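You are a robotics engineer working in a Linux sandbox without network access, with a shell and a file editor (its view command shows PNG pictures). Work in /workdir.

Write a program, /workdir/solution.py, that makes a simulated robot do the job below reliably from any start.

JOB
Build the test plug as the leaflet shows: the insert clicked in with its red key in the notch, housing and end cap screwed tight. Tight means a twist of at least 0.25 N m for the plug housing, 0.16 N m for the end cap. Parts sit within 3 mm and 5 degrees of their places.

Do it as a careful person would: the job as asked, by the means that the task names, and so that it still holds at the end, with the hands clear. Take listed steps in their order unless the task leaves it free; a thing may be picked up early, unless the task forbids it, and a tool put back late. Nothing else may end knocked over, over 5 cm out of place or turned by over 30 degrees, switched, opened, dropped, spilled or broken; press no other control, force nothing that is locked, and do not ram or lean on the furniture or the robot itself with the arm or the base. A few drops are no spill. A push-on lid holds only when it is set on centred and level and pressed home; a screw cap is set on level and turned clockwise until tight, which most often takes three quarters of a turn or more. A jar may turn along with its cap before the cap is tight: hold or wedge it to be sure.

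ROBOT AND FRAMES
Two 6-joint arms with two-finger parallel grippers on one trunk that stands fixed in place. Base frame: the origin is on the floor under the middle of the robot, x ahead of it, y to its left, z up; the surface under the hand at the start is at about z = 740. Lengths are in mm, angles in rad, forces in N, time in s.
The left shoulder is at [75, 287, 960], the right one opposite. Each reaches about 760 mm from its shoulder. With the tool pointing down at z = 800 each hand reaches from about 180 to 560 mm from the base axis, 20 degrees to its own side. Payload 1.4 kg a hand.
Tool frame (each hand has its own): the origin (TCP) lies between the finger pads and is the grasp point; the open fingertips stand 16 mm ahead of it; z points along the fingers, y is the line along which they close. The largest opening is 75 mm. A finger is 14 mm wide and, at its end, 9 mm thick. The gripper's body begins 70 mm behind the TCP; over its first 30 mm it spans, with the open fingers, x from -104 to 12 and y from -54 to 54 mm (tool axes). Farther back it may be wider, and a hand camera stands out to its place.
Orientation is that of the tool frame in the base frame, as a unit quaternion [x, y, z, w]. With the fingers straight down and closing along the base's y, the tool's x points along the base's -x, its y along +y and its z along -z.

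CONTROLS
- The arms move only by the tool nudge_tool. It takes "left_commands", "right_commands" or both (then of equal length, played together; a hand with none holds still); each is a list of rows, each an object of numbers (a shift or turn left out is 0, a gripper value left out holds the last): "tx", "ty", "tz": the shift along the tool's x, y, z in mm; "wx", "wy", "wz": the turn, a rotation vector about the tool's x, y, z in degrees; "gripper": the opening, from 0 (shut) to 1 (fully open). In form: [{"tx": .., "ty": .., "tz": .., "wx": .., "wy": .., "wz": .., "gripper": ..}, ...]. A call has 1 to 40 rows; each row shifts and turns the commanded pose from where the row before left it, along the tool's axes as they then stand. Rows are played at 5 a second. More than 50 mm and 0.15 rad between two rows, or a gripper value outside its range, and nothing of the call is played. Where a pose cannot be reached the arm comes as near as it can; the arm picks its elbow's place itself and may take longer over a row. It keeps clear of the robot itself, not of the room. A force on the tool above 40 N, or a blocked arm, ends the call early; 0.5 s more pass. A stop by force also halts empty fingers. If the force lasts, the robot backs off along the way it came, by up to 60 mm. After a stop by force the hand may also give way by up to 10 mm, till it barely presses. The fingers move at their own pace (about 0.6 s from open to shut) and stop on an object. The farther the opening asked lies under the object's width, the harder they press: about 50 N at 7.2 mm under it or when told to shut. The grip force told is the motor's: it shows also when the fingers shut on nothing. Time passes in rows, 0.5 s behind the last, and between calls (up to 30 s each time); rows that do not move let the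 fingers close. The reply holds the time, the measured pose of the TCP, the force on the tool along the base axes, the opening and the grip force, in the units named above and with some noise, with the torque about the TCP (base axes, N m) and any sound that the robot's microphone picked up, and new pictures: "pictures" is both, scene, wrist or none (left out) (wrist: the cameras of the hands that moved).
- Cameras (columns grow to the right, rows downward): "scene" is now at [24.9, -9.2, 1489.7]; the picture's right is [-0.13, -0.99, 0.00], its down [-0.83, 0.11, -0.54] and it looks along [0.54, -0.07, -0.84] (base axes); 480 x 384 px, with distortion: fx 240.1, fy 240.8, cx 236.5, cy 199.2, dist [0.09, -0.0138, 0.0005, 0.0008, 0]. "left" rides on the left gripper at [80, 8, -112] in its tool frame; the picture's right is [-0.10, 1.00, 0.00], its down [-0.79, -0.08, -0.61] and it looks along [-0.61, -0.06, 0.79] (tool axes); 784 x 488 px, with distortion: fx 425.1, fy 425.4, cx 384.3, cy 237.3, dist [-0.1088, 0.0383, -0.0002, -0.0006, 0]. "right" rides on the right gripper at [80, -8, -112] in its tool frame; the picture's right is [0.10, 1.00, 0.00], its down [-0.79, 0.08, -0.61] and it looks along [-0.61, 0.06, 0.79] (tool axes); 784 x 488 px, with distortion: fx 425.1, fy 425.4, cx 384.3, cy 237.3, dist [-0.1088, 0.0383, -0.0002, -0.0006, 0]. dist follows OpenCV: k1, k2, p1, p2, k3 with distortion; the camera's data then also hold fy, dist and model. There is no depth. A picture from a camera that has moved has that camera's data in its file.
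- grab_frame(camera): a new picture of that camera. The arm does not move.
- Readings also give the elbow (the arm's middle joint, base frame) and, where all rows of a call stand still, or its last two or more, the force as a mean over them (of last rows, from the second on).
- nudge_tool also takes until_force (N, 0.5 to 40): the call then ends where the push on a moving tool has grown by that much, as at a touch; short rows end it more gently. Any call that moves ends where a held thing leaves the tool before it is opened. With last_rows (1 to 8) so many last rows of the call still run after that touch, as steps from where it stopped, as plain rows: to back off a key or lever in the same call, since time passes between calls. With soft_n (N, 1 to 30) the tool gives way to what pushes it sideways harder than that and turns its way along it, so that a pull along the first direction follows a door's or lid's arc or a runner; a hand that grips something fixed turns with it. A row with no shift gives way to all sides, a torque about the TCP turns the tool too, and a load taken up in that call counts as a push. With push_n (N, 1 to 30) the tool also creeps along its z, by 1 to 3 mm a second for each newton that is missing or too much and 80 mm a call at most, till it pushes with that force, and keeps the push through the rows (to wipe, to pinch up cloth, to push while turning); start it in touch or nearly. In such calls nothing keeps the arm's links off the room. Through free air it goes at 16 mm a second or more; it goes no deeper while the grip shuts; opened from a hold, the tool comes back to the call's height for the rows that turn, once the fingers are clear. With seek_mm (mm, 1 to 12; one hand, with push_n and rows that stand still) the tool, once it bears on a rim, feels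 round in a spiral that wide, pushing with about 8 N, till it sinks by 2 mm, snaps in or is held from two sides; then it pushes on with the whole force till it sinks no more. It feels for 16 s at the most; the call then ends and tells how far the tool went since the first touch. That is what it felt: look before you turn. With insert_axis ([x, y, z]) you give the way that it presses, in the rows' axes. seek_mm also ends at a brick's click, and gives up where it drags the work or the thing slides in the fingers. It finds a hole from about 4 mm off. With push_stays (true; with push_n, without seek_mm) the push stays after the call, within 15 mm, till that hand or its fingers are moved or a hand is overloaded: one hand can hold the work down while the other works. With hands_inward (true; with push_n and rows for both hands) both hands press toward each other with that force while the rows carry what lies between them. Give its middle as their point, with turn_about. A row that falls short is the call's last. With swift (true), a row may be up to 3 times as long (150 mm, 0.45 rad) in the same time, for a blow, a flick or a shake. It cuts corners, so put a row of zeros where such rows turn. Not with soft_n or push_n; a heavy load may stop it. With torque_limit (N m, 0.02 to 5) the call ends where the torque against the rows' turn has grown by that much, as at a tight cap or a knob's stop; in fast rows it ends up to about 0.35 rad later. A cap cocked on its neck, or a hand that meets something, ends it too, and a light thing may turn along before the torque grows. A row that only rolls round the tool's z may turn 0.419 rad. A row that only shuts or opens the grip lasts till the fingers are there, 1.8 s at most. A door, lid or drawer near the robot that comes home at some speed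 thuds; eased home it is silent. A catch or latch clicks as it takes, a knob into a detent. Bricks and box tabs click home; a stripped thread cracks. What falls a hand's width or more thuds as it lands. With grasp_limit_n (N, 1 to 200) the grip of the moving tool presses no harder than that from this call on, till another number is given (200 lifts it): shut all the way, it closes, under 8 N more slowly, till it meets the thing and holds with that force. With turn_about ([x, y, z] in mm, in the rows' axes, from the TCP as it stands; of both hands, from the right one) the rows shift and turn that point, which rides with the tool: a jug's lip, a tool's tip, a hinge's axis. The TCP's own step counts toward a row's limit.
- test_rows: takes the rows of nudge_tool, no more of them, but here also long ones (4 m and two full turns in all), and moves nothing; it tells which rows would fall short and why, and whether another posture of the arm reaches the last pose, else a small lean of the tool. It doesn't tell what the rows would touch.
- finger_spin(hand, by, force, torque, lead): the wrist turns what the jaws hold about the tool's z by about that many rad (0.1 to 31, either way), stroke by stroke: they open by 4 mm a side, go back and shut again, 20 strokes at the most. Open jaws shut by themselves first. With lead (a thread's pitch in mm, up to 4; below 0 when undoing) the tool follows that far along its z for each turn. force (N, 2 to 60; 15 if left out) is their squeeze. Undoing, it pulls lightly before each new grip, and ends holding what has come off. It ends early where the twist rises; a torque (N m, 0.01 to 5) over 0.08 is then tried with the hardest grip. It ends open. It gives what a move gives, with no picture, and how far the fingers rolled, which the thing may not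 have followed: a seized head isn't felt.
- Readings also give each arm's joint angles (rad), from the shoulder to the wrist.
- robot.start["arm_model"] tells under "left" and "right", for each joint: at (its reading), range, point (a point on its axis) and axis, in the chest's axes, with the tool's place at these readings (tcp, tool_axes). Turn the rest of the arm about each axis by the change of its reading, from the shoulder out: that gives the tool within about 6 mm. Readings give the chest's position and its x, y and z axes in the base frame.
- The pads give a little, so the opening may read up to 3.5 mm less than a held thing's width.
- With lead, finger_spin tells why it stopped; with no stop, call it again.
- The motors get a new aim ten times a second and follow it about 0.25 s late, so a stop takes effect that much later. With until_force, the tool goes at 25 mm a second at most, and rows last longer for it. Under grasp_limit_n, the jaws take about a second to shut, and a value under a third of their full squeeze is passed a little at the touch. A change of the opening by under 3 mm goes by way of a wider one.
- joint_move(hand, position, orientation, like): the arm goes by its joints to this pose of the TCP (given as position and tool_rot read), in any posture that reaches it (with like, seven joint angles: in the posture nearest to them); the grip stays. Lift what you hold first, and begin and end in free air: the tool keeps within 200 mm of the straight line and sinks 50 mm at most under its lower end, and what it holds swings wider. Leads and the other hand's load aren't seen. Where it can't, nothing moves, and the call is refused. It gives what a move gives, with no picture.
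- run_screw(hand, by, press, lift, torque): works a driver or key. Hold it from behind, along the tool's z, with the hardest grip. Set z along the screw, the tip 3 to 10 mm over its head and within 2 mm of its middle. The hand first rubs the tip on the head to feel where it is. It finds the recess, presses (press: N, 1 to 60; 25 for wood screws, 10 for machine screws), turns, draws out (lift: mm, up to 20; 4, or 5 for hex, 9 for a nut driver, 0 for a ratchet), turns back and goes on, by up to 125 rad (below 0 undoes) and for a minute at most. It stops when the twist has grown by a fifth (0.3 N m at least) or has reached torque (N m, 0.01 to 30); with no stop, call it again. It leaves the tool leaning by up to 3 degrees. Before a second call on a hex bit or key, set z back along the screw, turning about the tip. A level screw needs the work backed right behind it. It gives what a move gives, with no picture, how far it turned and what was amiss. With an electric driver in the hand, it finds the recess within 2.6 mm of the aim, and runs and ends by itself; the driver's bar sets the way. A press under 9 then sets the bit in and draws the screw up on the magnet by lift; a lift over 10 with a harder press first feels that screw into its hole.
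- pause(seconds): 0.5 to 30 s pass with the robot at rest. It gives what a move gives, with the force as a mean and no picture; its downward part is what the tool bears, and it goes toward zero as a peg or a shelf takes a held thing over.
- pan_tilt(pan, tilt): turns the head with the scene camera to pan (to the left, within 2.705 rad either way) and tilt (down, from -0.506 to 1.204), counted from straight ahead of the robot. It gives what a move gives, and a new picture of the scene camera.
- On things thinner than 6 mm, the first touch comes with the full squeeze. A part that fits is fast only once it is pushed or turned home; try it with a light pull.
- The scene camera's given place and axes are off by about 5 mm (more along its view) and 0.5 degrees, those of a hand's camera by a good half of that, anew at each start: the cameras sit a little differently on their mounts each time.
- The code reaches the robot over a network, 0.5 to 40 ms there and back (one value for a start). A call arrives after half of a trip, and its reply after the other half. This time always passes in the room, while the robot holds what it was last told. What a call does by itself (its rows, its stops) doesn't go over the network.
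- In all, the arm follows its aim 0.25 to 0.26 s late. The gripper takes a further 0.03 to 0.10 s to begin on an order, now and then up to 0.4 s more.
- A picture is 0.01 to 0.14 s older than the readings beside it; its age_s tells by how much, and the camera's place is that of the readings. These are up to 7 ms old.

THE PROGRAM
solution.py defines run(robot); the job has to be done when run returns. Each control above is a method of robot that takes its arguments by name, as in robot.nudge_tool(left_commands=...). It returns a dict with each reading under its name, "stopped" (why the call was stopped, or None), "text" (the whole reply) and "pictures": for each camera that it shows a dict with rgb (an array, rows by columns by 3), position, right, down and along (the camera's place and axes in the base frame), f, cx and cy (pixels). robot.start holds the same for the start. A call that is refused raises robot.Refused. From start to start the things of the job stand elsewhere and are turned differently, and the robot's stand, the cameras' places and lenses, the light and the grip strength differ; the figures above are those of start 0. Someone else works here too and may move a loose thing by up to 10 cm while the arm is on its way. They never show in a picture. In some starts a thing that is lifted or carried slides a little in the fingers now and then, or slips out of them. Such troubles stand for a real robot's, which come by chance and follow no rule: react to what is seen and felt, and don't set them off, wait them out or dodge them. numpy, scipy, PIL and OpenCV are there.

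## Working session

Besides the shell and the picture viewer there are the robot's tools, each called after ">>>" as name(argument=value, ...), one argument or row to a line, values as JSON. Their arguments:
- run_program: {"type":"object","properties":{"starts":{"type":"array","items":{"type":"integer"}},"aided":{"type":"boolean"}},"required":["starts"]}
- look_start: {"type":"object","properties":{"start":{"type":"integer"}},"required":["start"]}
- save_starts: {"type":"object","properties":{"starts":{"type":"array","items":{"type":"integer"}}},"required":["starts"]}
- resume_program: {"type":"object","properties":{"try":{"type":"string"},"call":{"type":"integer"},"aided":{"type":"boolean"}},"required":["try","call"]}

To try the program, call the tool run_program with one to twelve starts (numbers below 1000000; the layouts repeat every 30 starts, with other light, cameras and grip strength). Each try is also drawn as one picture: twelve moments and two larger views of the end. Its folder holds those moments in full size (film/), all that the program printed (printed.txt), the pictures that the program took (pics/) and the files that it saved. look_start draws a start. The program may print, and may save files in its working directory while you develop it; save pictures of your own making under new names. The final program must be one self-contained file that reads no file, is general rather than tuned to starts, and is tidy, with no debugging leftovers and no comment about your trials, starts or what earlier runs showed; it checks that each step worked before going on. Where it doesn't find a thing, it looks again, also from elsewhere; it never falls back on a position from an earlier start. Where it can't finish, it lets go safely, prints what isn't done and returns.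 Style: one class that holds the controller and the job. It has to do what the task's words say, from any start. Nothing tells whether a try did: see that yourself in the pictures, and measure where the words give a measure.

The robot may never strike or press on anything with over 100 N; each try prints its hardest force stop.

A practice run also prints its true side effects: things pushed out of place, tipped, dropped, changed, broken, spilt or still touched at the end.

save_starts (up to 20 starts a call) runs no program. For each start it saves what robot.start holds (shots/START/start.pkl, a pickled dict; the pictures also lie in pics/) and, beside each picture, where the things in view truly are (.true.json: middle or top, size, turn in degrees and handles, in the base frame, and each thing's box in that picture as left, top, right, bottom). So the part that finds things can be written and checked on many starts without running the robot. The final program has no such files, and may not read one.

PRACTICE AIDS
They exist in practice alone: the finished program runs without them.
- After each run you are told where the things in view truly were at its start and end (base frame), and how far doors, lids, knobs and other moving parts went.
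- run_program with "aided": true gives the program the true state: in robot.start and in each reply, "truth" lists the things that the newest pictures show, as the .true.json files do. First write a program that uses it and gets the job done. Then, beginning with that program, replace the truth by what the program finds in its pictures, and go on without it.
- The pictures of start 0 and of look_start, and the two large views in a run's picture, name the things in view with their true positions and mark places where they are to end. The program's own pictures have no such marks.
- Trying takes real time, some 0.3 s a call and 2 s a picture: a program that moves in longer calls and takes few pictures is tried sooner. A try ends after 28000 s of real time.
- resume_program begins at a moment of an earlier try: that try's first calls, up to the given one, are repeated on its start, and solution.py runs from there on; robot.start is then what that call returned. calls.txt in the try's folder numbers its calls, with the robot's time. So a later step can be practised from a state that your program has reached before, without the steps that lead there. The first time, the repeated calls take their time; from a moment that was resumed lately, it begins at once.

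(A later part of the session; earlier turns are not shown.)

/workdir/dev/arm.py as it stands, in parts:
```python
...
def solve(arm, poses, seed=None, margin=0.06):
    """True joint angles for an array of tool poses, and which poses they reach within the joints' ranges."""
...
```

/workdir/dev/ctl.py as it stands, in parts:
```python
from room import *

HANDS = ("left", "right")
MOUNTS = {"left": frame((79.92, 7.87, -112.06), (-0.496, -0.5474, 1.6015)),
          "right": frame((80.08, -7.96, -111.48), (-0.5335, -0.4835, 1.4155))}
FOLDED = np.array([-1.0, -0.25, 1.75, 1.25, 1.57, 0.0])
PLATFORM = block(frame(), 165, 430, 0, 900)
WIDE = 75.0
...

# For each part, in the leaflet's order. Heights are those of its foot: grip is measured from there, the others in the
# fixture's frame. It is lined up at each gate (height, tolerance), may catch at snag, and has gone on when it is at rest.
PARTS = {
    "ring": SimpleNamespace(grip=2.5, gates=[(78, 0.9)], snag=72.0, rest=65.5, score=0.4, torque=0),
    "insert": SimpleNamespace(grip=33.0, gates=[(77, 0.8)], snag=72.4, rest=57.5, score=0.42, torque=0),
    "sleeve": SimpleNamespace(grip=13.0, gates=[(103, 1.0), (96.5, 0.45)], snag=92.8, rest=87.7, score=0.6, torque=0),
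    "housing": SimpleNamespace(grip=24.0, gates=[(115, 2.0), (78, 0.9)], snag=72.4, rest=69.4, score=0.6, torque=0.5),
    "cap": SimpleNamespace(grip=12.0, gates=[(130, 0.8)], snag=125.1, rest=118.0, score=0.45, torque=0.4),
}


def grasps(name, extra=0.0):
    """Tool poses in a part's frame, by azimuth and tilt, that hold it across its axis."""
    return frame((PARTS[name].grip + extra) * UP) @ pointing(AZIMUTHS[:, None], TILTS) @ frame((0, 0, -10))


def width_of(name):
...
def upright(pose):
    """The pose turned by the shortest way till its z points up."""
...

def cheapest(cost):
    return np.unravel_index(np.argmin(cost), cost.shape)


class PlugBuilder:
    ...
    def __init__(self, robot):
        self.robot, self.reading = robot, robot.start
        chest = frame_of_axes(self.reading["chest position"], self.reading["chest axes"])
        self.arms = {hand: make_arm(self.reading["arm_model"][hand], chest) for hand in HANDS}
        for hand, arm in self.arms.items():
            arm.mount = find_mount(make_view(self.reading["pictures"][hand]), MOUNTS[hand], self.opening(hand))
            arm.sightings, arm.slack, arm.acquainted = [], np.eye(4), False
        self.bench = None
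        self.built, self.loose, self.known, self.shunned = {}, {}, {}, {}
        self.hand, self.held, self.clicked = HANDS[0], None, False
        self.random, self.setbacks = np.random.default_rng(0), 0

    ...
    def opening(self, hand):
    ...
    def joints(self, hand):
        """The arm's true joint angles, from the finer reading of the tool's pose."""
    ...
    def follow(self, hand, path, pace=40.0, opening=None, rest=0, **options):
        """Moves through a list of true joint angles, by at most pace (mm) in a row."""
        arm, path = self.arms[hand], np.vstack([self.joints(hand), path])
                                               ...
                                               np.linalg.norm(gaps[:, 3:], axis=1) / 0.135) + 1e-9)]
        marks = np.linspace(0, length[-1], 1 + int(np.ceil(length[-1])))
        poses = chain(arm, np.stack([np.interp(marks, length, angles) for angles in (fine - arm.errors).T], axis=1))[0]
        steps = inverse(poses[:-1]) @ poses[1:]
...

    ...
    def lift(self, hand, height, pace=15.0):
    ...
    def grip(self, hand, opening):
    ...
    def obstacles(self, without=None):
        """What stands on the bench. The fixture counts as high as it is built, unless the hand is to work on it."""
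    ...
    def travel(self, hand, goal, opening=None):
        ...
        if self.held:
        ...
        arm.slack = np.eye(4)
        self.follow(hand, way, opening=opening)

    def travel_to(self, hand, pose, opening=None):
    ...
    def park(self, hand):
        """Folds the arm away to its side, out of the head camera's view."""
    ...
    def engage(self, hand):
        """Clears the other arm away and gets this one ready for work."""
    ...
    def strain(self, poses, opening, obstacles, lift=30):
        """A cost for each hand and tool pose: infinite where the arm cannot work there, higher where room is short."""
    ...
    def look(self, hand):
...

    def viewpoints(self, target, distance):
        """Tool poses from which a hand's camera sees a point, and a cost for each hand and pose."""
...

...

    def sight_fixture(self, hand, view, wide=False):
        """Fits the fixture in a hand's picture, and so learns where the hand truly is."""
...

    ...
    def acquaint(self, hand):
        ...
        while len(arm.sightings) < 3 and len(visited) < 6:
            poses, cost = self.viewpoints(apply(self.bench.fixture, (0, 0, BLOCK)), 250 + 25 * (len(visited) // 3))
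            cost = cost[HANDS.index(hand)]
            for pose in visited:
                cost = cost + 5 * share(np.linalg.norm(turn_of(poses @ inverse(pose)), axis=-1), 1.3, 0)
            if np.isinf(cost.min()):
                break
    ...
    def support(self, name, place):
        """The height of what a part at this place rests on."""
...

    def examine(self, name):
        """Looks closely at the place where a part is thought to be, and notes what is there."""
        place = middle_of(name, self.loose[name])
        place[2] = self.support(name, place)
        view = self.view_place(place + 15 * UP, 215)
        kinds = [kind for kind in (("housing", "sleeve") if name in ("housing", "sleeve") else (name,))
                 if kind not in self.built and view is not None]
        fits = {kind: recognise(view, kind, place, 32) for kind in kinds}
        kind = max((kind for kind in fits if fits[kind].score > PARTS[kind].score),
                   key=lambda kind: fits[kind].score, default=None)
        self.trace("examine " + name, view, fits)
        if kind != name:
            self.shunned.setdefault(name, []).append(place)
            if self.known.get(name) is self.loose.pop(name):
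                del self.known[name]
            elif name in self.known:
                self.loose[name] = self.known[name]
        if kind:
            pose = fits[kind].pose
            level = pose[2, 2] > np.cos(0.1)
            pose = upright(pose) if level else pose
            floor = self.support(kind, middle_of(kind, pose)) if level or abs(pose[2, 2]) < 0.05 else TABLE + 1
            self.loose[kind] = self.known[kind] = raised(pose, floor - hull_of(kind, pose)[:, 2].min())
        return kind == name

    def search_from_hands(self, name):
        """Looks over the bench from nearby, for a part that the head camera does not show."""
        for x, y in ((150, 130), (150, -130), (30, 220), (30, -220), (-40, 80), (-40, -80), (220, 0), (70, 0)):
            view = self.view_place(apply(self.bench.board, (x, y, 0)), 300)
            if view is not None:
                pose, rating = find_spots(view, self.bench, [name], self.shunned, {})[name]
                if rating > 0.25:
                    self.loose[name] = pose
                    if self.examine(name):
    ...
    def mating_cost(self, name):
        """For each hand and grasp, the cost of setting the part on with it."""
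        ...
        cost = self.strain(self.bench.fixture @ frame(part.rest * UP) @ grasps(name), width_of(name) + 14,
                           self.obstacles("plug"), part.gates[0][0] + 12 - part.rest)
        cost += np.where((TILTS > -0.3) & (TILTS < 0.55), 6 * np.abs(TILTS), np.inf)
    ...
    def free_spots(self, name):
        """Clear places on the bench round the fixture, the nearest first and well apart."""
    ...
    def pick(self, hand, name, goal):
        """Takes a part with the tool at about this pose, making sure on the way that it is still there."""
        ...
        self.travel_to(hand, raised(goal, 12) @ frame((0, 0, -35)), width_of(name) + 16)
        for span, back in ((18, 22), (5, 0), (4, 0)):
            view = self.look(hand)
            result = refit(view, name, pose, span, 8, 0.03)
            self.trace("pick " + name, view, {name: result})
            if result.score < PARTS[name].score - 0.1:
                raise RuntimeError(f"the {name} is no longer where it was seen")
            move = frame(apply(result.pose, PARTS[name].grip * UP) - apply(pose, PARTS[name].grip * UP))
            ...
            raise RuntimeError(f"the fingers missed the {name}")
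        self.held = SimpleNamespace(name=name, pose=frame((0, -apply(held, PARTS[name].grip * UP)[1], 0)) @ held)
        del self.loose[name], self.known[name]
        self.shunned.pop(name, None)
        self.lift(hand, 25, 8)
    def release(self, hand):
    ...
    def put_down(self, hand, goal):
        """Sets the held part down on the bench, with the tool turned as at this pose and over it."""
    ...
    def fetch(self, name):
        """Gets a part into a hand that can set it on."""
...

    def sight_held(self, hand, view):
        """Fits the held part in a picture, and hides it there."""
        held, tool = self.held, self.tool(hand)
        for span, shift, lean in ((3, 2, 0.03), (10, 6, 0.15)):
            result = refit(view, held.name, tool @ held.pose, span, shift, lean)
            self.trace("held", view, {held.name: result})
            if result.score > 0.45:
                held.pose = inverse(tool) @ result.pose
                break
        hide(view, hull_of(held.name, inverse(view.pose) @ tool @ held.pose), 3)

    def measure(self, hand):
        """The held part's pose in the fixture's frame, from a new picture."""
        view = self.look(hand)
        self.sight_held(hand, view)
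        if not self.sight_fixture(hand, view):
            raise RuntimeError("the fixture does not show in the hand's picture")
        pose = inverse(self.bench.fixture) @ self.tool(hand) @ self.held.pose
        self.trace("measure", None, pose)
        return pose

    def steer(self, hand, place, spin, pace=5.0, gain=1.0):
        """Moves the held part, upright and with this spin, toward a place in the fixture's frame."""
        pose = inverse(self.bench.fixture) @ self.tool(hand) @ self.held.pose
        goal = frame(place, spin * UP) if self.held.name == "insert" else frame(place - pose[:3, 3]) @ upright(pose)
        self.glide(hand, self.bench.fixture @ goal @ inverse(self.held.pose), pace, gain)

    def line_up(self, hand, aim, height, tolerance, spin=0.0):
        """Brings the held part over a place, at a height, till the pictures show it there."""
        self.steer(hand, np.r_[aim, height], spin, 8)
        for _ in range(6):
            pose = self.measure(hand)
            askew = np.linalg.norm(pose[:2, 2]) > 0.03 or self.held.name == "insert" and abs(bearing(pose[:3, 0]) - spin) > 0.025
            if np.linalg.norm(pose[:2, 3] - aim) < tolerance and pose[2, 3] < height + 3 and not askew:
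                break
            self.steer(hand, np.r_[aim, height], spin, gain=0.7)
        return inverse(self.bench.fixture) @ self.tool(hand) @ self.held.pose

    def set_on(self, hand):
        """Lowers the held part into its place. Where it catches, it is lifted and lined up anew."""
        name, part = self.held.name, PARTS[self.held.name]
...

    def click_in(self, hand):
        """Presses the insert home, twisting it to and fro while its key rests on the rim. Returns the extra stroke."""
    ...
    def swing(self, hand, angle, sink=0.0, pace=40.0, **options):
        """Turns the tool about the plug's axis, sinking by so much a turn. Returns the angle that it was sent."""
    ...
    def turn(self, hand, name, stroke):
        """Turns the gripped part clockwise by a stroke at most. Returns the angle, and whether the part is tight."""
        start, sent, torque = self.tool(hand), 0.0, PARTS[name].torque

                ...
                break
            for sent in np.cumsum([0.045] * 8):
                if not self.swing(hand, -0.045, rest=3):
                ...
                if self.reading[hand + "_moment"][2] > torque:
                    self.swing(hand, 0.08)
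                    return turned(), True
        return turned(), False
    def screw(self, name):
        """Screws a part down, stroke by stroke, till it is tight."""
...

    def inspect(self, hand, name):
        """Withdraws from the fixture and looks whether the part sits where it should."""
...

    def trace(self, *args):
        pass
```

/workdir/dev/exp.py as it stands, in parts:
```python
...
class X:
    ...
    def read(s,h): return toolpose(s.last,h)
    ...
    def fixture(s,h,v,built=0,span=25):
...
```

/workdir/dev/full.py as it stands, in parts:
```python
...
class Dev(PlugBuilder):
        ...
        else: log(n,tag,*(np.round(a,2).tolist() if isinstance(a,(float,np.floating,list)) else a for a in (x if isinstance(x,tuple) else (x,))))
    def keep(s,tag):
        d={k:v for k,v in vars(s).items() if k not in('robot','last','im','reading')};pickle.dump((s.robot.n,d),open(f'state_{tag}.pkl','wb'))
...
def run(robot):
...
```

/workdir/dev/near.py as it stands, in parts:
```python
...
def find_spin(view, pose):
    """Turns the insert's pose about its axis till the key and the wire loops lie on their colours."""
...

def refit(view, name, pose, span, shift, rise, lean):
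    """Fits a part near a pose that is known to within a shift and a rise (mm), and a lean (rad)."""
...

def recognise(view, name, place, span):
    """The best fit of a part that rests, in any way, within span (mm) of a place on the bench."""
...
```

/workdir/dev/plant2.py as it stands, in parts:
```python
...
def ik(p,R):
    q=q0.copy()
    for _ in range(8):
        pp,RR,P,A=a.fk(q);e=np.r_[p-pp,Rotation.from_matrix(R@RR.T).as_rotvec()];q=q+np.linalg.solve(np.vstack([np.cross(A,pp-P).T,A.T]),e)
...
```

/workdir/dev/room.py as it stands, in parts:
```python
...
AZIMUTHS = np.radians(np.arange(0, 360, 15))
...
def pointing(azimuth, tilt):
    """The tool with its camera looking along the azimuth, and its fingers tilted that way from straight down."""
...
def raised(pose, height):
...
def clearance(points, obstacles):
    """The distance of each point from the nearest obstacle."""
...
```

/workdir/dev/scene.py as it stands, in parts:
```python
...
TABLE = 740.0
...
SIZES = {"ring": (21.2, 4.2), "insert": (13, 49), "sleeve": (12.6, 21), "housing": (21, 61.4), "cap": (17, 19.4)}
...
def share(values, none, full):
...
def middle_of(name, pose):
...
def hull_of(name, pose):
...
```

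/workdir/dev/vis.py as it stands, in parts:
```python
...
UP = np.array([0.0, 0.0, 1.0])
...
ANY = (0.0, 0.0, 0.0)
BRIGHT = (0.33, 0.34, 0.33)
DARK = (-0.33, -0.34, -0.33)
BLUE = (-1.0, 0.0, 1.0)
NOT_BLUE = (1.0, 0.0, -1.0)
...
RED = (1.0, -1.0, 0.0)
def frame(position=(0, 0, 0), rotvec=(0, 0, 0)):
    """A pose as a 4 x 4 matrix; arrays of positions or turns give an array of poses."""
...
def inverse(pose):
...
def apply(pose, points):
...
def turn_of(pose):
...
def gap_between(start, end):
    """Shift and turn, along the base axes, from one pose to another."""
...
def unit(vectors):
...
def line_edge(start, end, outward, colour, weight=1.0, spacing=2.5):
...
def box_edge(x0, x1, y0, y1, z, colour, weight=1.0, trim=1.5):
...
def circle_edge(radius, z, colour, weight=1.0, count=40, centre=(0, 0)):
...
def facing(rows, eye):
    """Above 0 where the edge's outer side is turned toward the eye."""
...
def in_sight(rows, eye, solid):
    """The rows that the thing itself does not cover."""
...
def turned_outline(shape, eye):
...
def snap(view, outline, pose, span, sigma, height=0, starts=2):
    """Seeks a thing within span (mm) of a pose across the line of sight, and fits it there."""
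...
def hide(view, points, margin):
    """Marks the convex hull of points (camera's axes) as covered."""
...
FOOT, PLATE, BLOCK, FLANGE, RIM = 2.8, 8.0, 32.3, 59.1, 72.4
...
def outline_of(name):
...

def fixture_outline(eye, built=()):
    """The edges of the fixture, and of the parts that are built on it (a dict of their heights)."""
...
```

>>> resume_program(
  try="036_start1",
  call=224,
)

```text
start 1: the program ran to its end; ended at 326 s after 6 calls; force stops 0; side effects: none; picture: runs/038_start1/film.png
truly, at the start (base frame, mm): sealing ring middle [422.0, -170.0, 757.0], turned -137.0 degrees; spacer sleeve middle [245.0, -207.0, 751.0], turned -64.0 degrees; contact insert middle [398.0, 104.0, 765.0], turned -14.0 degrees; plug housing middle [493.0, -42.0, 776.0], turned -113.0 degrees; end cap middle [337.0, -300.0, 755.0], turned -128.0 degrees; leaflet middle [500.0, -370.0, 873.0], turned -138.0 degrees; peg board middle [422.0, -170.0, 747.0], turned -137.0 degrees
truly, at the end (base frame, mm): sealing ring middle [319.0, -35.0, 812.0], turned 89.0 degrees; spacer sleeve middle [318.0, -34.0, 822.0], turned -167.0 degrees; contact insert middle [348.0, -118.0, 754.0], turned 140.0 degrees; plug housing middle [493.0, -42.0, 776.0], turned -113.0 degrees; end cap middle [337.0, -300.0, 755.0], turned -128.0 degrees; peg board middle [422.0, -170.0, 747.0], turned -137.0 degrees; leaflet middle [500.0, -370.0, 873.0], turned -138.0 degrees
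t: 321.8
left_position: [201.2, 509.1, 1055.4]
left_tool_rot: [-0.455, 0.867, 0.096, 0.179]
left_ft_force: [0.6, 0.2, 0.6]
left_moment: [0.01, -0.03, 0.0]
left_gripper_width: 74.8
left_grip_force: 0.1
left_joint angles: [-0.976, -0.241, 0.0, 1.742, 1.232, 1.571, -0.01]
left_elbow: [34.5, 264.7, 1214.4]
right_position: [508.1, -46.6, 824.0]
right_tool_rot: [0.881, -0.473, 0.006, -0.012]
right_ft_force: [6.3, 4.1, -1.0]
right_moment: [-0.01, 0.02, 0.04]
right_gripper_width: 75.3
right_grip_force: 0.1
right_joint angles: [0.6, 1.101, 0.0, 0.77, 1.244, 1.571, -1.555]
right_elbow: [272.3, -158.1, 1081.1]
right joints allow a turn about the tool's z of: [0.349, -0.349]
chest position: [0.3, -0.2, 960.1]
chest axes: [[1.0, 0.0, 0.0], [0.0, 1.0, 0.0], [0.0, 0.0, 1.0]]
head pan, tilt: [-0.138, 1.093]
[ 555.8 -110.8  935.8] None None
[ 557.1 -111.2  941.8] None None
[ 557.  -111.2  941.7] None None
```

View /workdir/view/a.png

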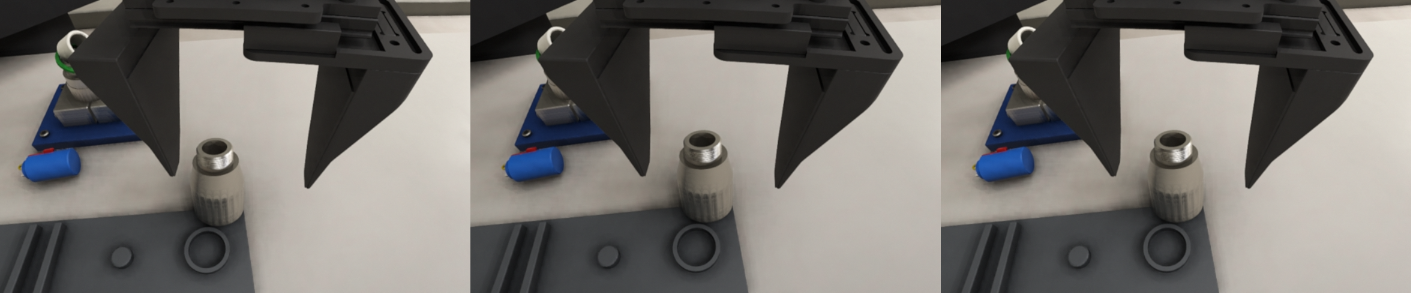

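```bash
cd /workdir
python3 - <<'E'
s=open('dev/vis.py').read()
a=s.index('def fixture_outline')
s=s[:a]+'''def in_fixture(points, built):
    """Whether points lie in the fixture, or in a part that is built on it (built is a dict of their heights)."""
    radius, z = np.hypot(points[..., 0], points[..., 1]), points[..., 2]
    inside = (np.abs(points[..., 0]) < 30.3) & (np.abs(points[..., 1]) < 37) & (z < BLOCK - 0.4)
    inside |= (radius < 21) & (z < FLANGE - 0.3) | (radius < 16.6) & (radius > 13.6) & (z < RIM - 0.3)
    for name in SHAPES.keys() & built.keys():
        inside |= SHAPES[name].solid(points - built[name] * UP)
    return inside


def fixture_outline(eye, built):
    """The edges of the fixture and of the parts that are built on it."""
    top = box_edge(-50, 50, -65, 65, PLATE, BLUE, 1, 4)
    block = box_edge(-29.8, 29.8, -35.9, 35.9, BLOCK, NOT_BLUE, 0.7, 2)
    rows = [top[facing(top, eye) < 0], block[facing(block, eye) < 0], box_edge(34.0, 46.3, -28.2, 28.2, 9.5, BRIGHT)]
    rows += [circle_edge(1.77, 13.1, DARK, 1.5, 8, (x, y)) for x in (-38.1, 38.1) for y in (-53.15, 53.15)]
    rows += [line_edge((22, side * 2.5, BLOCK), (28.5, side * 2.5, BLOCK), (0, side, 0), RED, 1, 1.5) for side in (-1, 1)]
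    if "insert" not in built:
        rows += [circle_edge(13.25, RIM, DARK), circle_edge(16.8, RIM, ANY, 0.3)]
    for name in (name for name in SHAPES if name in built):
        part = turned_outline(SHAPES[name], eye - built[name] * UP)
        part[:, 2] += built[name]
        rows.append(part[part[:, 2] > RIM + 0.5])
    return in_sight(np.vstack(rows), eye, lambda points: in_fixture(points, built))


def outline_at_fixture(name, pose):
    """A part's outline, without what the fixture covers of it at this pose in the fixture's frame."""
    def solid(points):
        points = apply(pose, points)
        return in_fixture(points, {}) if name == "ring" else (points[..., 2] < RIM + 1) & (name == "insert")

    return lambda eye: in_sight(outline_of(name)(eye), eye, solid)
'''
open('dev/vis.py','w').write(s)

s=open('dev/near.py').read()
a=s.index('def refit');b=s.index('def recognise')
s=s[:a]+'''def refit(view, name, pose, span, shift, rise, lean, fixture=None):
    """Fits a part near a pose that is known to within a shift and a rise (mm), and a lean (rad)."""
    outline = outline_of(name) if fixture is None else outline_at_fixture(name, inverse(fixture) @ pose)
    result = snap(view, outline, pose, span, (shift, shift, rise, lean, lean, lean), SIZES[name][1] / 2, 1 + int(span > 4))
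    if name == "insert":
        result.pose = find_spin(view, result.pose)
    return result


'''+s[b:]
open('dev/near.py','w').write(s)

s=open('dev/ctl.py').read()
def rep(a,b,n=1):
    global s
    assert s.count(a)>=1,a
    s=s.replace(a,b)
def between(a,b,new):
    global s
    i=s.index(a);j=s.index(b,i);s=s[:i]+new+s[j:]
between('# For each part, in','def grasps','''# For each part, in the leaflet's order. Heights are those of its foot: grip is measured from there, the others in the
# fixture's frame. It is lined up at the gate to within play, may catch at snag, and has gone on when it is at rest.
PARTS = {
    "ring": SimpleNamespace(grip=2.5, gate=78.0, play=0.9, snag=72.0, rest=65.5, score=0.42, torque=0),
    "insert": SimpleNamespace(grip=33.0, gate=78.0, play=0.7, snag=72.4, rest=57.5, score=0.45, torque=0),
    "sleeve": SimpleNamespace(grip=13.0, gate=102.0, play=0.45, snag=92.8, rest=87.7, score=0.63, torque=0),
    "housing": SimpleNamespace(grip=24.0, gate=114.0, play=0.9, snag=72.4, rest=69.4, score=0.63, torque=0.5),
    "cap": SimpleNamespace(grip=12.0, gate=130.0, play=0.8, snag=125.1, rest=118.0, score=0.5, torque=0.4),
}


''')
rep('PLATFORM = block','SLOP = np.array([0.012, 0.018, 0.028, 0.02, 0.016, 0.016])\nPLATFORM = block')
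rep('''        marks = np.linspace(0, length[-1], 1 + int(np.ceil(length[-1])))
''','''        marks = eased(length[-1], 3 if pace > 15 else 1)
''')
rep('''def cheapest(cost):''','''def eased(length, ramp):
    """Marks from 0 to length, at most 1 apart, that gather speed and slow down again over so many steps."""
    for count in itertools.count(1):
        steps = np.minimum(np.minimum(np.arange(count), np.arange(count)[::-1]) + 1, ramp) / ramp
        if steps.sum() >= length:
            return np.r_[0, np.cumsum(steps)] * length / steps.sum()


def cheapest(cost):''')
rep('from room import *','import itertools\nfrom room import *')
rep('self.follow(hand, way, opening=opening)','self.follow(hand, way, opening=opening, rest=2)')
rep('part.gates[0][0] + 12','part.gate + 12')
between('    def examine(self','    def search_from_hands','''    def examine(self, name):
        """Looks closely at the place where a part is thought to be, and notes what is there."""
        kinds = [kind for kind in (("housing", "sleeve") if name in ("housing", "sleeve") else (name,)) if kind not in self.built]
        spot, kind = middle_of(name, self.loose[name]), None
        place, first = spot.copy(), None
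        for _ in range(2):
            place[2] = self.support(name, place)
            view = self.view_place(place + 15 * UP, 215, first)
            if view is None:
                break
            fits = {kind: recognise(view, kind, place + (1 if place[2] == TABLE else -1) * UP, 42) for kind in kinds}
            self.trace("examine " + name, view, fits)
            best = max(fits, key=lambda kind: fits[kind].merit - PARTS[kind].score)
            if fits[best].merit > PARTS[best].score:
                kind = best
            if kind or fits[best].merit < PARTS[best].score - 0.12:
                break
            place, first = (place + middle_of(best, fits[best].pose)) / 2, self.tool(self.hand)
        if kind != name:
            self.shunned.setdefault(name, []).append(spot)
            if self.known.get(name) is self.loose.pop(name):
                del self.known[name]
            elif name in self.known:
                self.loose[name] = self.known[name]
        if kind:
            pose = fits[kind].pose
            level = pose[2, 2] > np.cos(0.07)
            pose = upright(pose) if level else pose
            floor = self.support(kind, middle_of(kind, pose)) if level or abs(pose[2, 2]) < 0.05 else TABLE + 1
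            self.loose[kind] = self.known[kind] = raised(pose, floor - hull_of(kind, pose)[:, 2].min())
        return kind == name

''')
between('    def viewpoints(self','    def sight_fixture','''    def viewpoints(self, target, distance, used):
        """Tool poses from which a hand's camera sees a point, and a cost for each hand and pose, higher near used ones."""
        tilts = np.radians([0, 12, 25, 38])[:, None]
        sight = apply(MOUNTS["left"], distance * unit([0, -0.12, 1])) * (1, 0, 1)
        poses = frame(target) @ pointing(AZIMUTHS, tilts) @ frame(-sight)
        eyes = (poses @ MOUNTS["left"])[..., None, :3, 3]
        hidden = clearance(np.float32(target + np.linspace(0.3, 0.9, 9)[:, None] * (eyes - target)), self.obstacles())
        cost = self.strain(poses, WIDE, [(pose, half + 8, radius) for pose, half, radius in self.obstacles()], 0)
        for pose in used:
            cost += 5 * share(np.linalg.norm(turn_of(poses @ inverse(pose)), axis=-1), 1.3, 0)
        return poses, cost + 3 * tilts + 4 * share(hidden.min(axis=-1), 20, 0)

    def view_place(self, target, distance, used=()):
        """A picture of a point, from the hand that gets to it best."""
        poses, cost = self.viewpoints(target, distance, used)
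        cost[HANDS.index(self.hand)] -= 1
        if np.isinf(cost.min()):
            return None
        best = cheapest(cost)
        self.engage(HANDS[best[0]])
        self.travel_to(self.hand, poses[best[1:]], WIDE)
        return self.look(self.hand)

''')
rep('place, first = spot.copy(), None','place, used = spot.copy(), []')
rep('215, first)','215, used)')
rep('place, first = (place + middle_of(best, fits[best].pose)) / 2, self.tool(self.hand)','place, used = (place + middle_of(best, fits[best].pose)) / 2, [self.tool(self.hand)]')
rep('''250 + 25 * (len(visited) // 3))
            cost = cost[HANDS.index(hand)]
            for pose in visited:
                cost = cost + 5 * share(np.linalg.norm(turn_of(poses @ inverse(pose)), axis=-1), 1.3, 0)
''','''250 + 25 * (len(visited) // 3), visited)
            cost = cost[HANDS.index(hand)]
''')
rep('''        for span, back in ((18, 22), (5, 0), (4, 0)):
            view = self.look(hand)
            result = refit(view, name, pose, span, 8, 0.03)
''','''        for span, back in ((18, 22), (5, 0), (4, 0)):
            view = self.look(hand)
            result = refit(view, name, pose, span, 0.5 * span + 1, 3, 0.04)
''')
rep('''            if result.score < PARTS[name].score - 0.1:
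                raise''','''            if result.merit < PARTS[name].score - 0.1:
                raise''')
rep('''        self.held = SimpleNamespace(name=name, pose=frame((0, -apply(held, PARTS[name].grip * UP)[1], 0)) @ held)''',
'''        self.held = SimpleNamespace(name=name, pose=frame((0, -apply(held, PARTS[name].grip * UP)[1], 0)) @ held, score=1.0)''')
between('    def sight_held','    def click_in','''    def sight_held(self, hand, view):
        """Fits the held part in a picture, and hides it there. A poorer fit than before starts a wider search."""
        held, tool = self.held, self.tool(hand)
        result = refit(view, held.name, tool @ held.pose, 2, 1.5, 1.5, 0.03, self.bench.fixture)
        if result.merit < held.score - 0.12:
            wide = refit(view, held.name, tool @ held.pose, 10, 5, 6, 0.15, self.bench.fixture)
            result = wide if wide.merit > result.merit + 0.04 else result
        self.trace("held", view, {held.name: result})
        if result.merit > 0.4:
            held.pose, held.score = inverse(tool) @ result.pose, result.merit
        hide(view, hull_of(held.name, inverse(view.pose) @ tool @ held.pose), 3)

    def measure(self, hand):
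        """The held part's pose in the fixture's frame, from a new picture."""
        view = self.look(hand)
        self.sight_held(hand, view)
        if not self.sight_fixture(hand, view):
            raise RuntimeError("the fixture does not show in the hand's picture")
        pose = inverse(self.bench.fixture) @ self.tool(hand) @ self.held.pose
        self.trace("measure", None, pose)
        return pose

    def swoop(self, hand, pose, senses=None):
        """Brings the held part to a pose in the fixture's frame from above.

        The joints stick, so each comes in the sense in which it will turn next, as the part goes on down, and in the
        same sense every time. Returns these senses.
        """
        arm = self.arms[hand]
        goal = self.bench.fixture @ pose @ inverse(self.held.pose) @ inverse(arm.slack)
        (above, there), reached = solve(arm, raised(goal, [10, 0]), self.joints(hand), 0.01)
        if not reached.all():
            raise RuntimeError(f"the {hand} arm does not reach")
        senses = np.where(there > above, 1, -1) if senses is None else senses
        back = there - senses * np.maximum(senses * (there - above), SLOP)
        self.follow(hand, [back, above, there], 5, rest=1)
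        return senses

    def set_on(self, hand):
        """Lowers the held part into its place. Where it catches, it is lifted and lined up anew."""
        name, part = self.held.name, PARTS[self.held.name]
        spins = [0] if name == "insert" else AZIMUTHS
        poses = self.bench.fixture @ frame(part.rest * UP, np.outer(spins, UP)) @ inverse(self.held.pose)
        cost = self.strain(poses, width_of(name) + 14, self.obstacles("plug"), part.gate + 12 - part.rest)[HANDS.index(hand)]
        if np.isinf(cost.min()):
            raise RuntimeError(f"the {name} does not sit right in the fingers")
        cost = cost + 0.3 * sum(np.minimum(np.roll(cost, step), 2) for step in (-1, 1, 2, 3))
        self.travel_to(hand, raised(poses[cost.argmin()], part.gate + 12 - part.rest))
        pose, aim, senses = self.measure(hand), np.zeros(2), None
        beyond = 1.0 if name == "ring" else 4.0
        for attempt in range(10):
            place = np.r_[aim + self.random.normal(0, 0.1 * max(attempt - 1, 0), 2), part.gate]
            for _ in range(5):
                goal = frame(place) if name == "insert" else frame(place - pose[:3, 3]) @ upright(pose)
                senses = self.swoop(hand, goal, senses)
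                pose = self.measure(hand)
                gap = gap_between(pose, goal)
                if np.hypot(*gap[:2]) < part.play and abs(gap[2]) < 3 and np.hypot(*gap[3:5]) < 0.03 and (
                        name != "insert" or abs(gap[5]) < 0.025):
                    break
            if np.hypot(*gap[:2]) > 2.5:
                continue
            start, stroke = pose, pose[2, 3] - part.rest + beyond
            self.lift(hand, -stroke, 4)
            pose = self.measure(hand)
            if pose[2, 3] < (part.rest + part.snag) / 2 + 0.5:
                return beyond
            drift = pose[:2, 3] - start[:2, 3]
            aim += (-np.clip(drift, -2, 2) - aim) / (1 + 0.5 * attempt)
            self.lift(hand, stroke + 10, 5)
            pose = self.measure(hand)
        raise RuntimeError(f"the {name} would not go on")

''')
open('dev/ctl.py','w').write(s)
E
grep -n "gates\|fixture_outline" dev/ctl.py dev/full.py
```

```text
dev/ctl.py:320:            return fixture_outline(eye, self.built)
```

```bash
cd /workdir && python3 - <<'E'
s=open('dev/ctl.py').read()
def rep(a,b,n=1):
    global s
    assert s.count(a)>=1,a
    s=s.replace(a,b)
def between(a,b,new):
    global s
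    i=s.index(a);j=s.index(b,i);s=s[:i]+new+s[j:]
rep('''                    self.swing(hand, 0.08)
''','')
rep('''            for sent in np.cumsum([0.045] * 8):''','''            for _ in range(8):''')
rep('start, sent, torque = self.tool(hand), 0.0, PARTS[name].torque','start, torque = self.tool(hand), PARTS[name].torque')
between('    def inspect(self','    def trace(self','''    def sight_built(self, view, name, height):
        """The pose of a part on the fixture, in the fixture's frame, if a hand's picture shows it near this height."""
        pose = self.bench.fixture @ frame(height * UP)
        rest = SimpleNamespace(**{**vars(view), "hidden": view.hidden.copy()})
        hide(rest, hull_of(name, inverse(view.pose) @ pose), 3)
        if not self.sight_fixture(self.hand, rest):
            return None
        view.pose, pose = rest.pose, self.bench.fixture @ frame(height * UP)
        for span, shift, rise, lean in ((3, 1, 3, 0.04), (10, 3, 8, 0.25)):
            result = refit(view, name, pose, span, shift, rise, lean, self.bench.fixture)
            self.trace("inspect", view, {name: result})
            if result.merit > PARTS[name].score - 0.06:
                self.trace("measure", None, inverse(self.bench.fixture) @ result.pose)
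                return inverse(self.bench.fixture) @ result.pose
        return None

    def inspect(self, name):
        """Withdraws from the fixture and makes sure that the part sits where it should."""
        height = self.built[name]
        self.lift(self.hand, max(SIZES[name][1] - PARTS[name].grip, 0) + 25)
        view, used = self.look(self.hand), []
        for _ in range(3):
            del self.built[name]
            pose = None if view is None else self.sight_built(view, name, height)
            self.built[name] = height
            if pose is not None and np.linalg.norm(pose[:3, 3] - height * UP) < 2.2 and pose[2, 2] > np.cos(0.07):
                return
            used.append(self.tool(self.hand))
            view = self.view_place(apply(self.bench.fixture, height * UP), 200, used) if len(used) < 3 else None
        if pose is not None and PARTS[name].torque and pose[2, 3] < PARTS[name].rest + 1.5:
            self.built[name] = pose[2, 3]
        elif name != "insert" and (pose is not None or height != SEATS[name] or not PARTS[name].torque):
            del self.built[name]
            self.astray = None if pose is None else self.bench.fixture @ pose
        elif pose is None:
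            return
        raise RuntimeError(f"the {name} does not sit where it should")

    def retake(self, name):
        """Takes up a part that has caught on the fixture."""
        self.known[name] = self.loose[name] = self.astray
        poses, self.astray = self.astray @ grasps(name), None
        del self.loose[name]
        cost = self.strain(poses, width_of(name) + 16, self.obstacles("plug")) + self.mating_cost(name)
        if np.isinf(cost.min()):
            raise RuntimeError(f"neither hand can get at the {name}")
        best = cheapest(cost)
        self.engage(HANDS[best[0]])
        self.pick(self.hand, name, poses[best[1:]])

    def install(self, name):
        if name not in self.built:
            self.fetch(name) if self.astray is None else self.retake(name)
            hand, self.clicked = self.hand, False
            pressed = self.set_on(hand)
            if name == "insert":
                pressed += self.click_in(hand)
            self.built[name] = PARTS[name].rest if PARTS[name].torque else SEATS[name]
            self.held = None
            self.lift(hand, 0.7 * pressed)
            self.grip(hand, width_of(name) + 14)
            self.inspect(name)
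        if PARTS[name].torque:
            self.screw(name)
            self.inspect(name)

    def recover(self):
        """Gets back to empty hands in free air."""
        hand = self.hand
        if self.held:
            self.lift(hand, 50)
            name = self.held.name
            poses = frame(self.free_spots(name))[:, None] @ frame(rotvec=np.outer(AZIMUTHS, UP))
            poses = poses @ inverse(self.held.pose)
            cost = self.strain(poses, width_of(name) + 16, self.obstacles(), 25)[HANDS.index(hand)]
            if np.isinf(cost.min()):
                raise RuntimeError(f"there is no place to put the {name} down")
            self.put_down(hand, poses[cheapest(cost)])
        else:
            self.grip(hand, np.clip(self.opening(hand) + 12, 45, WIDE))
            self.lift(hand, 45)

    def attempt(self, step, tries):
        """Runs a step till it works, recovering in between. Returns the last trouble, or None."""
        for self.setbacks in range(tries):
            try:
                if self.setbacks or self.held:
                    self.recover()
                step()
                return None
            except (RuntimeError, self.robot.Refused) as error:
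                trouble = str(error)
                self.trace("ERROR", None, trouble)
        return trouble

    def build(self):
        trouble, todo = self.attempt(self.find_bench, 2), list(PARTS)
        while todo and not trouble:
            trouble = self.attempt(lambda: self.install(todo[0]), 7)
            todo = todo[not trouble:]
        if self.attempt(lambda: self.park(self.hand), 3) and self.held:
            self.release(self.hand)
        if trouble:
            print(f"Not done: {', '.join(todo)} ({trouble}).")

''')
rep('self.hand, self.held, self.clicked = HANDS[0], None, False','self.hand, self.held, self.astray, self.clicked = HANDS[0], None, None, False')
rep('''        del self.loose[name], self.known[name]
        self.shunned.pop(name, None)''','''        for notes in (self.loose, self.known, self.shunned):
            notes.pop(name, None)''')
rep('''        self.known[name] = self.loose[name] = self.astray
        poses, self.astray = self.astray @ grasps(name), None
        del self.loose[name]
''','''        self.known[name], poses, self.astray = self.astray, self.astray @ grasps(name), None
''')
open('dev/ctl.py','w').write(s)

s=open('dev/full.py').read()
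s=s.replace("    def keep(s,tag):",'''    def look(s,hand):
        v=super().look(hand);arm=s.arms[hand]
        with open('meta.pkl','ab') as f: pickle.dump(dict(n=s.robot.n,h=hand,cam=v.pose,mount=arm.mount,w=s.opening(hand),held=s.held and dict(vars(s.held)),fixture=s.bench.fixture,built=dict(s.built),truth=s.robot.truth,known=dict(s.known)),f)
        return v
    def keep(s,tag):''')
open('dev/full.py','w').write(s)
E
cat > solution.py <<'E'
import sys
sys.path.insert(0, '/workdir/dev')
from full import run
E
python3 -c "
import sys;sys.path.insert(0,'dev');import full" && cat > dev/sm.py <<'E'
"""sm.py run... : short summary of logs"""
import sys,glob,re
for pat in sys.argv[1:]:
  for d in sorted(glob.glob(f'/workdir/runs/{pat}*')):
    try: L=open(d+'/out.txt').read().split('\n')
    except OSError: continue
    out=[];n=ex=0
    def flush():
        global n,ex
        if n or ex: out.append('(ex%d at%d)'%(ex,n))
        n=ex=0
    for l in L:
        w=l.split()+['']*4
        if w[0]=='==':
            flush();out.append('| '+(w[1]+'@'+w[3]))
        elif w[1]=='at': n+=1
        elif w[1]=='examine': ex+=1
        elif w[1]=='plan' and 'PUT' in l: out.append('PUT')
        elif w[1]=='ERROR': flush();out.append('\n     ERR@'+w[0]+' '+' '.join(w[2:])[:90].strip())
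        elif w[0]=='!' and not re.search('snap|torque grew',l): out.append('\n     !'+l[4:110])
        elif w[0]=='END': flush();out.append(l)
        elif w[0]=='Traceback': out.append('TRACEBACK')
    print(d.split('/')[-1],*out)
E
```

```text
(no output)
```

>>> run_program(
  starts=[3,5],
  aided=true,
)

```text
start 3: the program ran to its end; ended at 570 s after 257 calls; force stops 0; side effects: none; picture: runs/039_start3/film.png
truly, at the start (base frame, mm): sealing ring middle [466.0, -116.0, 757.0], turned -131.0 degrees; spacer sleeve middle [285.0, -68.0, 751.0], turned -63.0 degrees; contact insert middle [501.0, -46.0, 771.0], turned 85.0 degrees; plug housing middle [508.0, 21.0, 774.0], turned -126.0 degrees; end cap middle [375.0, -260.0, 754.0], turned 100.0 degrees; peg board middle [466.0, -116.0, 747.0], turned -131.0 degrees; leaflet middle [658.0, -241.0, 873.0], turned -132.0 degrees
truly, at the end (base frame, mm): sealing ring middle [353.0, 0.0, 804.0], turned 6.0 degrees; spacer sleeve middle [354.0, 0.0, 841.0], turned -92.0 degrees; contact insert middle [353.0, 1.0, 817.0], turned -136.0 degrees; plug housing middle [354.0, 0.0, 837.0], turned 43.0 degrees; end cap middle [354.0, 0.0, 866.0], turned 23.0 degrees; terminal block middle [251.0, -685.0, 753.0], turned -140.0 degrees; bench bin middle [283.0, -721.0, 782.0], turned -135.0 degrees; terminal block middle [315.0, -757.0, 753.0], turned -130.0 degrees

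start 5: the program ran to its end; ended at 222 s after 136 calls; force stops 1, the hardest at 41 N; side effects: none; picture: runs/039_start5/film.png
truly, at the start (base frame, mm): sealing ring middle [523.0, -170.0, 757.0], turned -135.0 degrees; spacer sleeve middle [595.0, -141.0, 757.0], turned 97.0 degrees; contact insert middle [520.0, 1.0, 765.0], turned 0.0 degrees; plug housing middle [325.0, -159.0, 771.0], turned -175.0 degrees; end cap middle [462.0, -324.0, 750.0], turned -8.0 degrees; peg board middle [523.0, -170.0, 747.0], turned -135.0 degrees; leaflet middle [693.0, -320.0, 873.0], turned -140.0 degrees
truly, at the end (base frame, mm): sealing ring middle [443.0, -255.0, 771.0], turned -68.0 degrees; spacer sleeve middle [595.0, -142.0, 757.0], turned 97.0 degrees; contact insert middle [520.0, 1.0, 765.0], turned 0.0 degrees; plug housing middle [325.0, -159.0, 771.0], turned -175.0 degrees; end cap middle [462.0, -324.0, 750.0], turned -8.0 degrees
Not done: ring, insert, sleeve, housing, cap (there is no place to put the ring down).
```

```bash
cd /workdir && python3 dev/sm.py 039
```

```text
039_start3 | ring@3 (ex3 at6) | insert@47 (ex1 at9) | sleeve@83 (ex1 at8) | housing@116 (ex1 at5) | screw@144 (ex0 at1) | cap@189 (ex1 at8) | screw@219 (ex0 at1) END t 570 real 490
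039_start5 | ring@3 
     ! 126 ['stopped in row 5 (right hand): the force on the tool passed its limit at 41 N (the readings are fro (ex4 at46) 
     ERR@126 the right arm was stopped: stopped in row 5 (right hand): the force on the tool passed its 
     ERR@127 there is no place to put the ring down 
     ERR@128 there is no place to put the ring down 
     ERR@129 there is no place to put the ring down 
     ERR@130 there is no place to put the ring down 
     ERR@131 there is no place to put the ring down 
     ERR@132 there is no place to put the ring down 
     ERR@133 there is no place to put the ring down 
     ERR@134 there is no place to put the ring down 
     ERR@135 there is no place to put the ring down 
     ! 136 ['heard: thud, thud'] END t 222 real 240
```

```bash
cd /workdir && cut -c1-125 runs/039_start5/out.txt | head -42; echo; grep -E " at |==" runs/039_start3/out.txt | cut -c1-115
```

```text
== ring call 3 t 9 setbacks 0
12 examine housing l h 0.74/1.00 [ 334.9 -160.1  741.6] [ 0.1 -0.3] s 0.48/1.00 [ 294.3 -202.2  744.3] [18.5 11.7]  f0.84/1.0
21 examine sleeve r h 0.39/1.00 [ 625.6 -145.7  752. ] [ 16.2 -11.7] s 0.54/1.00 [ 603.  -155.   744.4] [-0.3  0.6]  f0.80/1.
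23 examine sleeve r h 0.36/1.00 [ 580.2 -172.3  738.5] [ 3.2 -1.8] s 0.70/1.00 [ 599.5 -151.1  745.7] [-1.1 -1.3] 
25 examine ring r r 0.65/1.00 [ 523.7 -178.3  755.3] [-0.7 -0.5] 
25 plan ring 0.0 right az 285 tilt 0 
27 pick ring r r 0.62/1.00 [ 523.2 -180.3  754.6] [-0.4  0.6] 
29 pick ring r r 0.62/1.00 [ 523.2 -180.1  754.3] [-0.4  1. ] 
31 pick ring r r 0.53/1.00 [ 523.  -180.   754.6] [-0.4  0.6] 
35    at [-1.1 -1.1 99.5] [6.  3.5]   h0.69/0.80 f0.76/0.59 G [ 1.  -0.4  5.6]
37    at [ 0.3 -2.2 83.7] [-0.1  1. ]   h0.66/0.80 f0.86/0.49 G [ 1.  -0.4  5.6]
39    at [-0.  -0.8 77.4] [0.1 0.1]   h0.65/0.80 f0.88/0.47 G [ 0.9 -0.3  5.9]
41    at [ 0.4 -1.5 74.6] [ 0.8 -0.5]   h0.64/0.80 f0.88/0.46 G [ 0.4 -0.3  6.4]
43    at [ 0.5  0.3 82. ] [ 0.9 -1.3]   h0.68/0.80 f0.88/0.46 G [ 0.7 -0.3  6.1]
45    at [-0.4  0.6 82.7] [-0.  -0.1]   h0.65/0.80 f0.88/0.48 G [ 0.6 -0.3  6.1]
47    at [-0.5  1.9 77.5] [ 0.5 -0.7]   h0.64/0.80 f0.89/0.46 G [ 1.  -0.3  5.7]
49    at [ 0.3 -1.4 79.5] [-0.2  0.4]   h0.64/0.80 f0.88/0.49 G [ 0.9 -0.4  5.7]
51    at [-0.7  0.4 78.5] [-0.1  0.5]   h0.63/0.80 f0.88/0.47 G [ 0.8 -0.3  5.8]
53    at [-0.9  1.  73.1] [-0.   0.9]   h0.55/0.80 f0.89/0.46 G [ 0.9 -0.4  5.7]
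55    at [-0.8  2.5 81.1] [ 0.2 -0. ]   h0.65/0.80 f0.88/0.47 G [ 0.9 -0.3  5.7]
57    at [ 0.  -1.5 87.5] [-0.1 -0.1]   h0.67/0.80 f0.86/0.50 G [ 1.3 -0.4  5.3]
59    at [ 0.5 -0.7 76.4] [0.1 0.2]   h0.64/0.80 f0.89/0.47 G [ 1.  -0.3  5.6]
61    at [ 0.6 -0.9 75.1] [ 0.2 -0.7]   h0.62/0.80 f0.89/0.47 G [ 0.8 -0.3  5.9]
63    at [ 0.4 -0.4 80. ] [ 0.1 -1.1]   h0.65/0.80 f0.88/0.48 G [ 0.7 -0.3  6. ]
65    at [ 0.4  1.3 82.2] [0.5 0.1]   h0.64/0.80 f0.87/0.48 G [ 0.9 -0.3  5.8]
67    at [-1.  -1.4 79.9] [0.2 0.2]   h0.63/0.80 f0.89/0.48 G [ 1.1 -0.3  5.6]
69    at [ 0.5  1.8 74.7] [-0.7 -0.8]   h0.60/0.80 f0.88/0.47 G [ 0.9 -0.1  6.2]
71    at [-0.7  1.1 78.7] [0.1 0.3]   h0.66/0.80 f0.88/0.48 G [ 0.9 -0.3  5.8]
73    at [-0.5 -1.8 81.7] [0.1 0.4]   h0.64/0.80 f0.87/0.50 G [ 1.  -0.4  5.7]
75    at [-0.4 -1.5 75.5] [0.1 0.1]   h0.61/0.80 f0.89/0.49 G [ 0.9 -0.3  5.8]
77    at [-0.5 -0.9 83.3] [ 0.  -0.7]   h0.66/0.80 f0.87/0.49 G [ 1.  -0.4  5.6]
79    at [-0.1 -0.9 85. ] [0.1 0.1]   h0.64/0.80 f0.86/0.50 G [ 1.1 -0.4  5.5]
81    at [-0.1 -1.1 79.4] [0.3 0.2]   h0.62/0.80 f0.88/0.49 G [ 1.1 -0.3  5.5]
83    at [ 0.2 -1.7 74.6] [ 0.6 -0.9]   h0.62/0.80 f0.88/0.49 G [ 0.6 -0.3  6.2]
85    at [ 0.1 -0.4 81.2] [ 0.7 -1.6]   h0.63/0.80 f0.88/0.49 G [ 0.9 -0.3  5.9]
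87    at [-0.   0.1 82. ] [ 0.2 -0.2]   h0.62/0.80 f0.88/0.50 G [ 1.  -0.4  5.7]
89    at [-1.  -0.4 80.3] [-0.3  0.2]   h0.64/0.80 f0.88/0.52 G [ 1.  -0.4  5.6]
91    at [-1.2 -0.9 75.4] [ 0.4 -0.6]   h0.62/0.80 f0.88/0.52 G [ 1.1 -0.4  5.8]
93    at [-1.3  0.8 84.6] [ 0.3 -1.5]   h0.65/0.80 f0.88/0.50 G [ 1.4 -0.4  5.3]
95    at [-0.3  0.4 85.5] [ 0.7 -0.1]   h0.65/0.79 f0.87/0.53 G [ 1.8 -0.4  4.9]
97    at [ 0.3  1.1 78.7] [0.4 0.3]   h0.62/0.79 f0.89/0.52 G [ 1.8 -0.4  4.8]
99    at [ 0.6  0.1 74.7] [ 1.9 -2.4]   h0.57/0.79 f0.88/0.52 G [ 1.3 -0.3  5.4]

== ring call 3 t 9 setbacks 0
35    at [-0.9 -0.8 98. ] [5.2 5.3]   h0.86/0.84 f0.87/0.50 G [-0.  -0.3  8.5]
37    at [ 1.8 -2.  81.1] [0.5 0.2]   h0.84/0.84 f0.90/0.47 G [-0.1 -0.4  8.6]
39    at [ 0.3  1.2 74.8] [-0.6  0.1]   h0.79/0.84 f0.91/0.45 G [-0.3 -0.3  8.9]
41    at [ 0.3  0.6 78.8] [0.  0.2]   h0.81/0.84 f0.91/0.45 G [-0.3 -0.3  8.9]
43    at [ 0.1  0.  68.9] [ 0.3 -0.4]   h0.78/0.79 f0.91/0.46 G [-0.6 -0.3  9.2]
47    at [ 0.1 -0.2 59.2] [ 0.1 -0.2]   G 
== insert call 47 t 107 setbacks 0
64    at [-0.8 -1.9 94.6] [0.6 0.3] spin 0.3  h0.61/0.69 f0.86/0.59 G [ 0.4 -0.2 41.5]
66    at [ 1.9 -1.7 81.9] [0.4 0.6] spin 0.6  h0.63/0.68 f0.86/0.59 G [ 0.4 -0.1 41.6]
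68    at [-0.1  0.9 76.9] [-0.4  0.1] spin -0.1  h0.62/0.68 f0.88/0.54 G [ 0.3 -0.2 41.6]
70    at [-1.1  0.5 76.1] [-0.3 -0.3] spin 0.5  h0.68/0.68 f0.88/0.53 G [ 0.3 -0.  41.5]
72    at [ 0.3  1.  76.8] [ 0.3 -0.2] spin -0.2  h0.59/0.68 f0.88/0.53 G [ 0.3 -0.2 41.5]
74    at [ 1.5 -0.7 79.3] [0.1 0.1] spin -0.6  h0.61/0.68 f0.87/0.57 G [ 0.3 -0.2 41.7]
76    at [-0.3 -0.7 55.8] [0.1 0.6] spin -0.6  h0.49/0.56 f0.88/0.52 G [ 0.4 -0.4 41.7]
78    at [-0.2 -0.5 50.6] [0.  0.5] spin -0.1  h0.50/0.58 f0.89/0.52 G [ 0.4 -0.3 41.6]
83    at [-0.5 -0.3 50. ] [0.1 0.2]   G 
== sleeve call 83 t 168 setbacks 0
100    at [  0.9   2.4 114. ] [ 0.6 -1.3]   h0.87/0.63 f0.86/0.73 G [ 1.  -0.  22.8]
102    at [ -1.4  -0.2 108.4] [ 0.7 -0.2]   h0.88/0.63 f0.87/0.68 G [ 1.  -0.  22.9]
104    at [ -0.6   0.1 103.2] [0.  0.1]   h0.85/0.62 f0.87/0.64 G [ 0.9 -0.1 23. ]
106    at [  0.9   0.1 100. ] [ 0.3 -0.1]   h0.86/0.62 f0.87/0.61 G [ 1.  -0.1 23. ]
108    at [ -1.    0.6 103. ] [-0.5  0.3]   h0.88/0.62 f0.85/0.65 G [ 0.9 -0.1 23. ]
110    at [  1.6  -0.6 100.3] [-0.1  0.1]   h0.87/0.62 f0.89/0.60 G [ 1. -0. 23.]
112    at [ 0.  -0.6 88.6] [ 0.3 -0.2]   h0.82/0.63 f0.90/0.54 G [ 0.9 -0.1 23.2]
116    at [-0.1 -0.8 88.5] [ 0.1 -0.9]   G 
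== housing call 116 t 226 setbacks 0
134    at [ -1.8  -1.5 125.9] [0.8 0.2]   h0.82/0.78 f0.87/0.48 G [ 0.8 -0.2 33.2]
136    at [ -1.2   1.5 119.9] [0.7 0.3]   h0.83/0.78 f0.88/0.48 G [ 0.8 -0.2 33.2]
138    at [ -0.8  -0.3 116.1] [-0.2  0. ]   h0.82/0.78 f0.91/0.43 G [ 0.8 -0.2 33.2]
140    at [ 0.1 -0.3 70.3] [ 0.1 -0. ]   h0.84/0.78 f0.91/0.39 G [ 0.9 -0.1 33.2]
144    at [-0.1 -0.5 70.5] [-0.1 -0.1]   G 
== screw call 144 t 274
189    at [-0.3 -0.3 64.5] [-0.2 -0.4]   G 
== cap call 189 t 409 setbacks 0
203    at [  0.7  -4.2 147.9] [0.3 1.6]   h0.82/0.56 f0.84/0.63 G [-1.4  0.  22.3]
205    at [  0.2   0.9 129.9] [ 1.2 -0.6]   h0.79/0.56 f0.89/0.50 G [-1.5 -0.1 22.4]
207    at [ -0.4   0.8 129.7] [-0.  -0.1]   h0.79/0.56 f0.90/0.49 G [-1.5 -0.1 22.5]
209    at [ -0.8   0.  130.4] [-0.1 -0.2]   h0.78/0.56 f0.89/0.50 G [-1.4 -0.1 22.3]
211    at [  0.6   0.6 129.6] [-0.2  0. ]   h0.81/0.56 f0.89/0.49 G [-1.5 -0.1 22.4]
213    at [ -1.2  -1.  130.7] [-0.   0.4]   h0.80/0.56 f0.89/0.51 G [-1.5  0.  22.4]
215    at [ -0.5  -0.3 116.8] [0.4 0.4]   h0.81/0.56 f0.90/0.46 G [-1.6 -0.1 22.5]
219    at [ -0.2   0.  117.3] [0.6 0. ]   G 
== screw call 219 t 460
256    at [  0.    0.  113.3] [ 0.4 -0.2]   G 
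```

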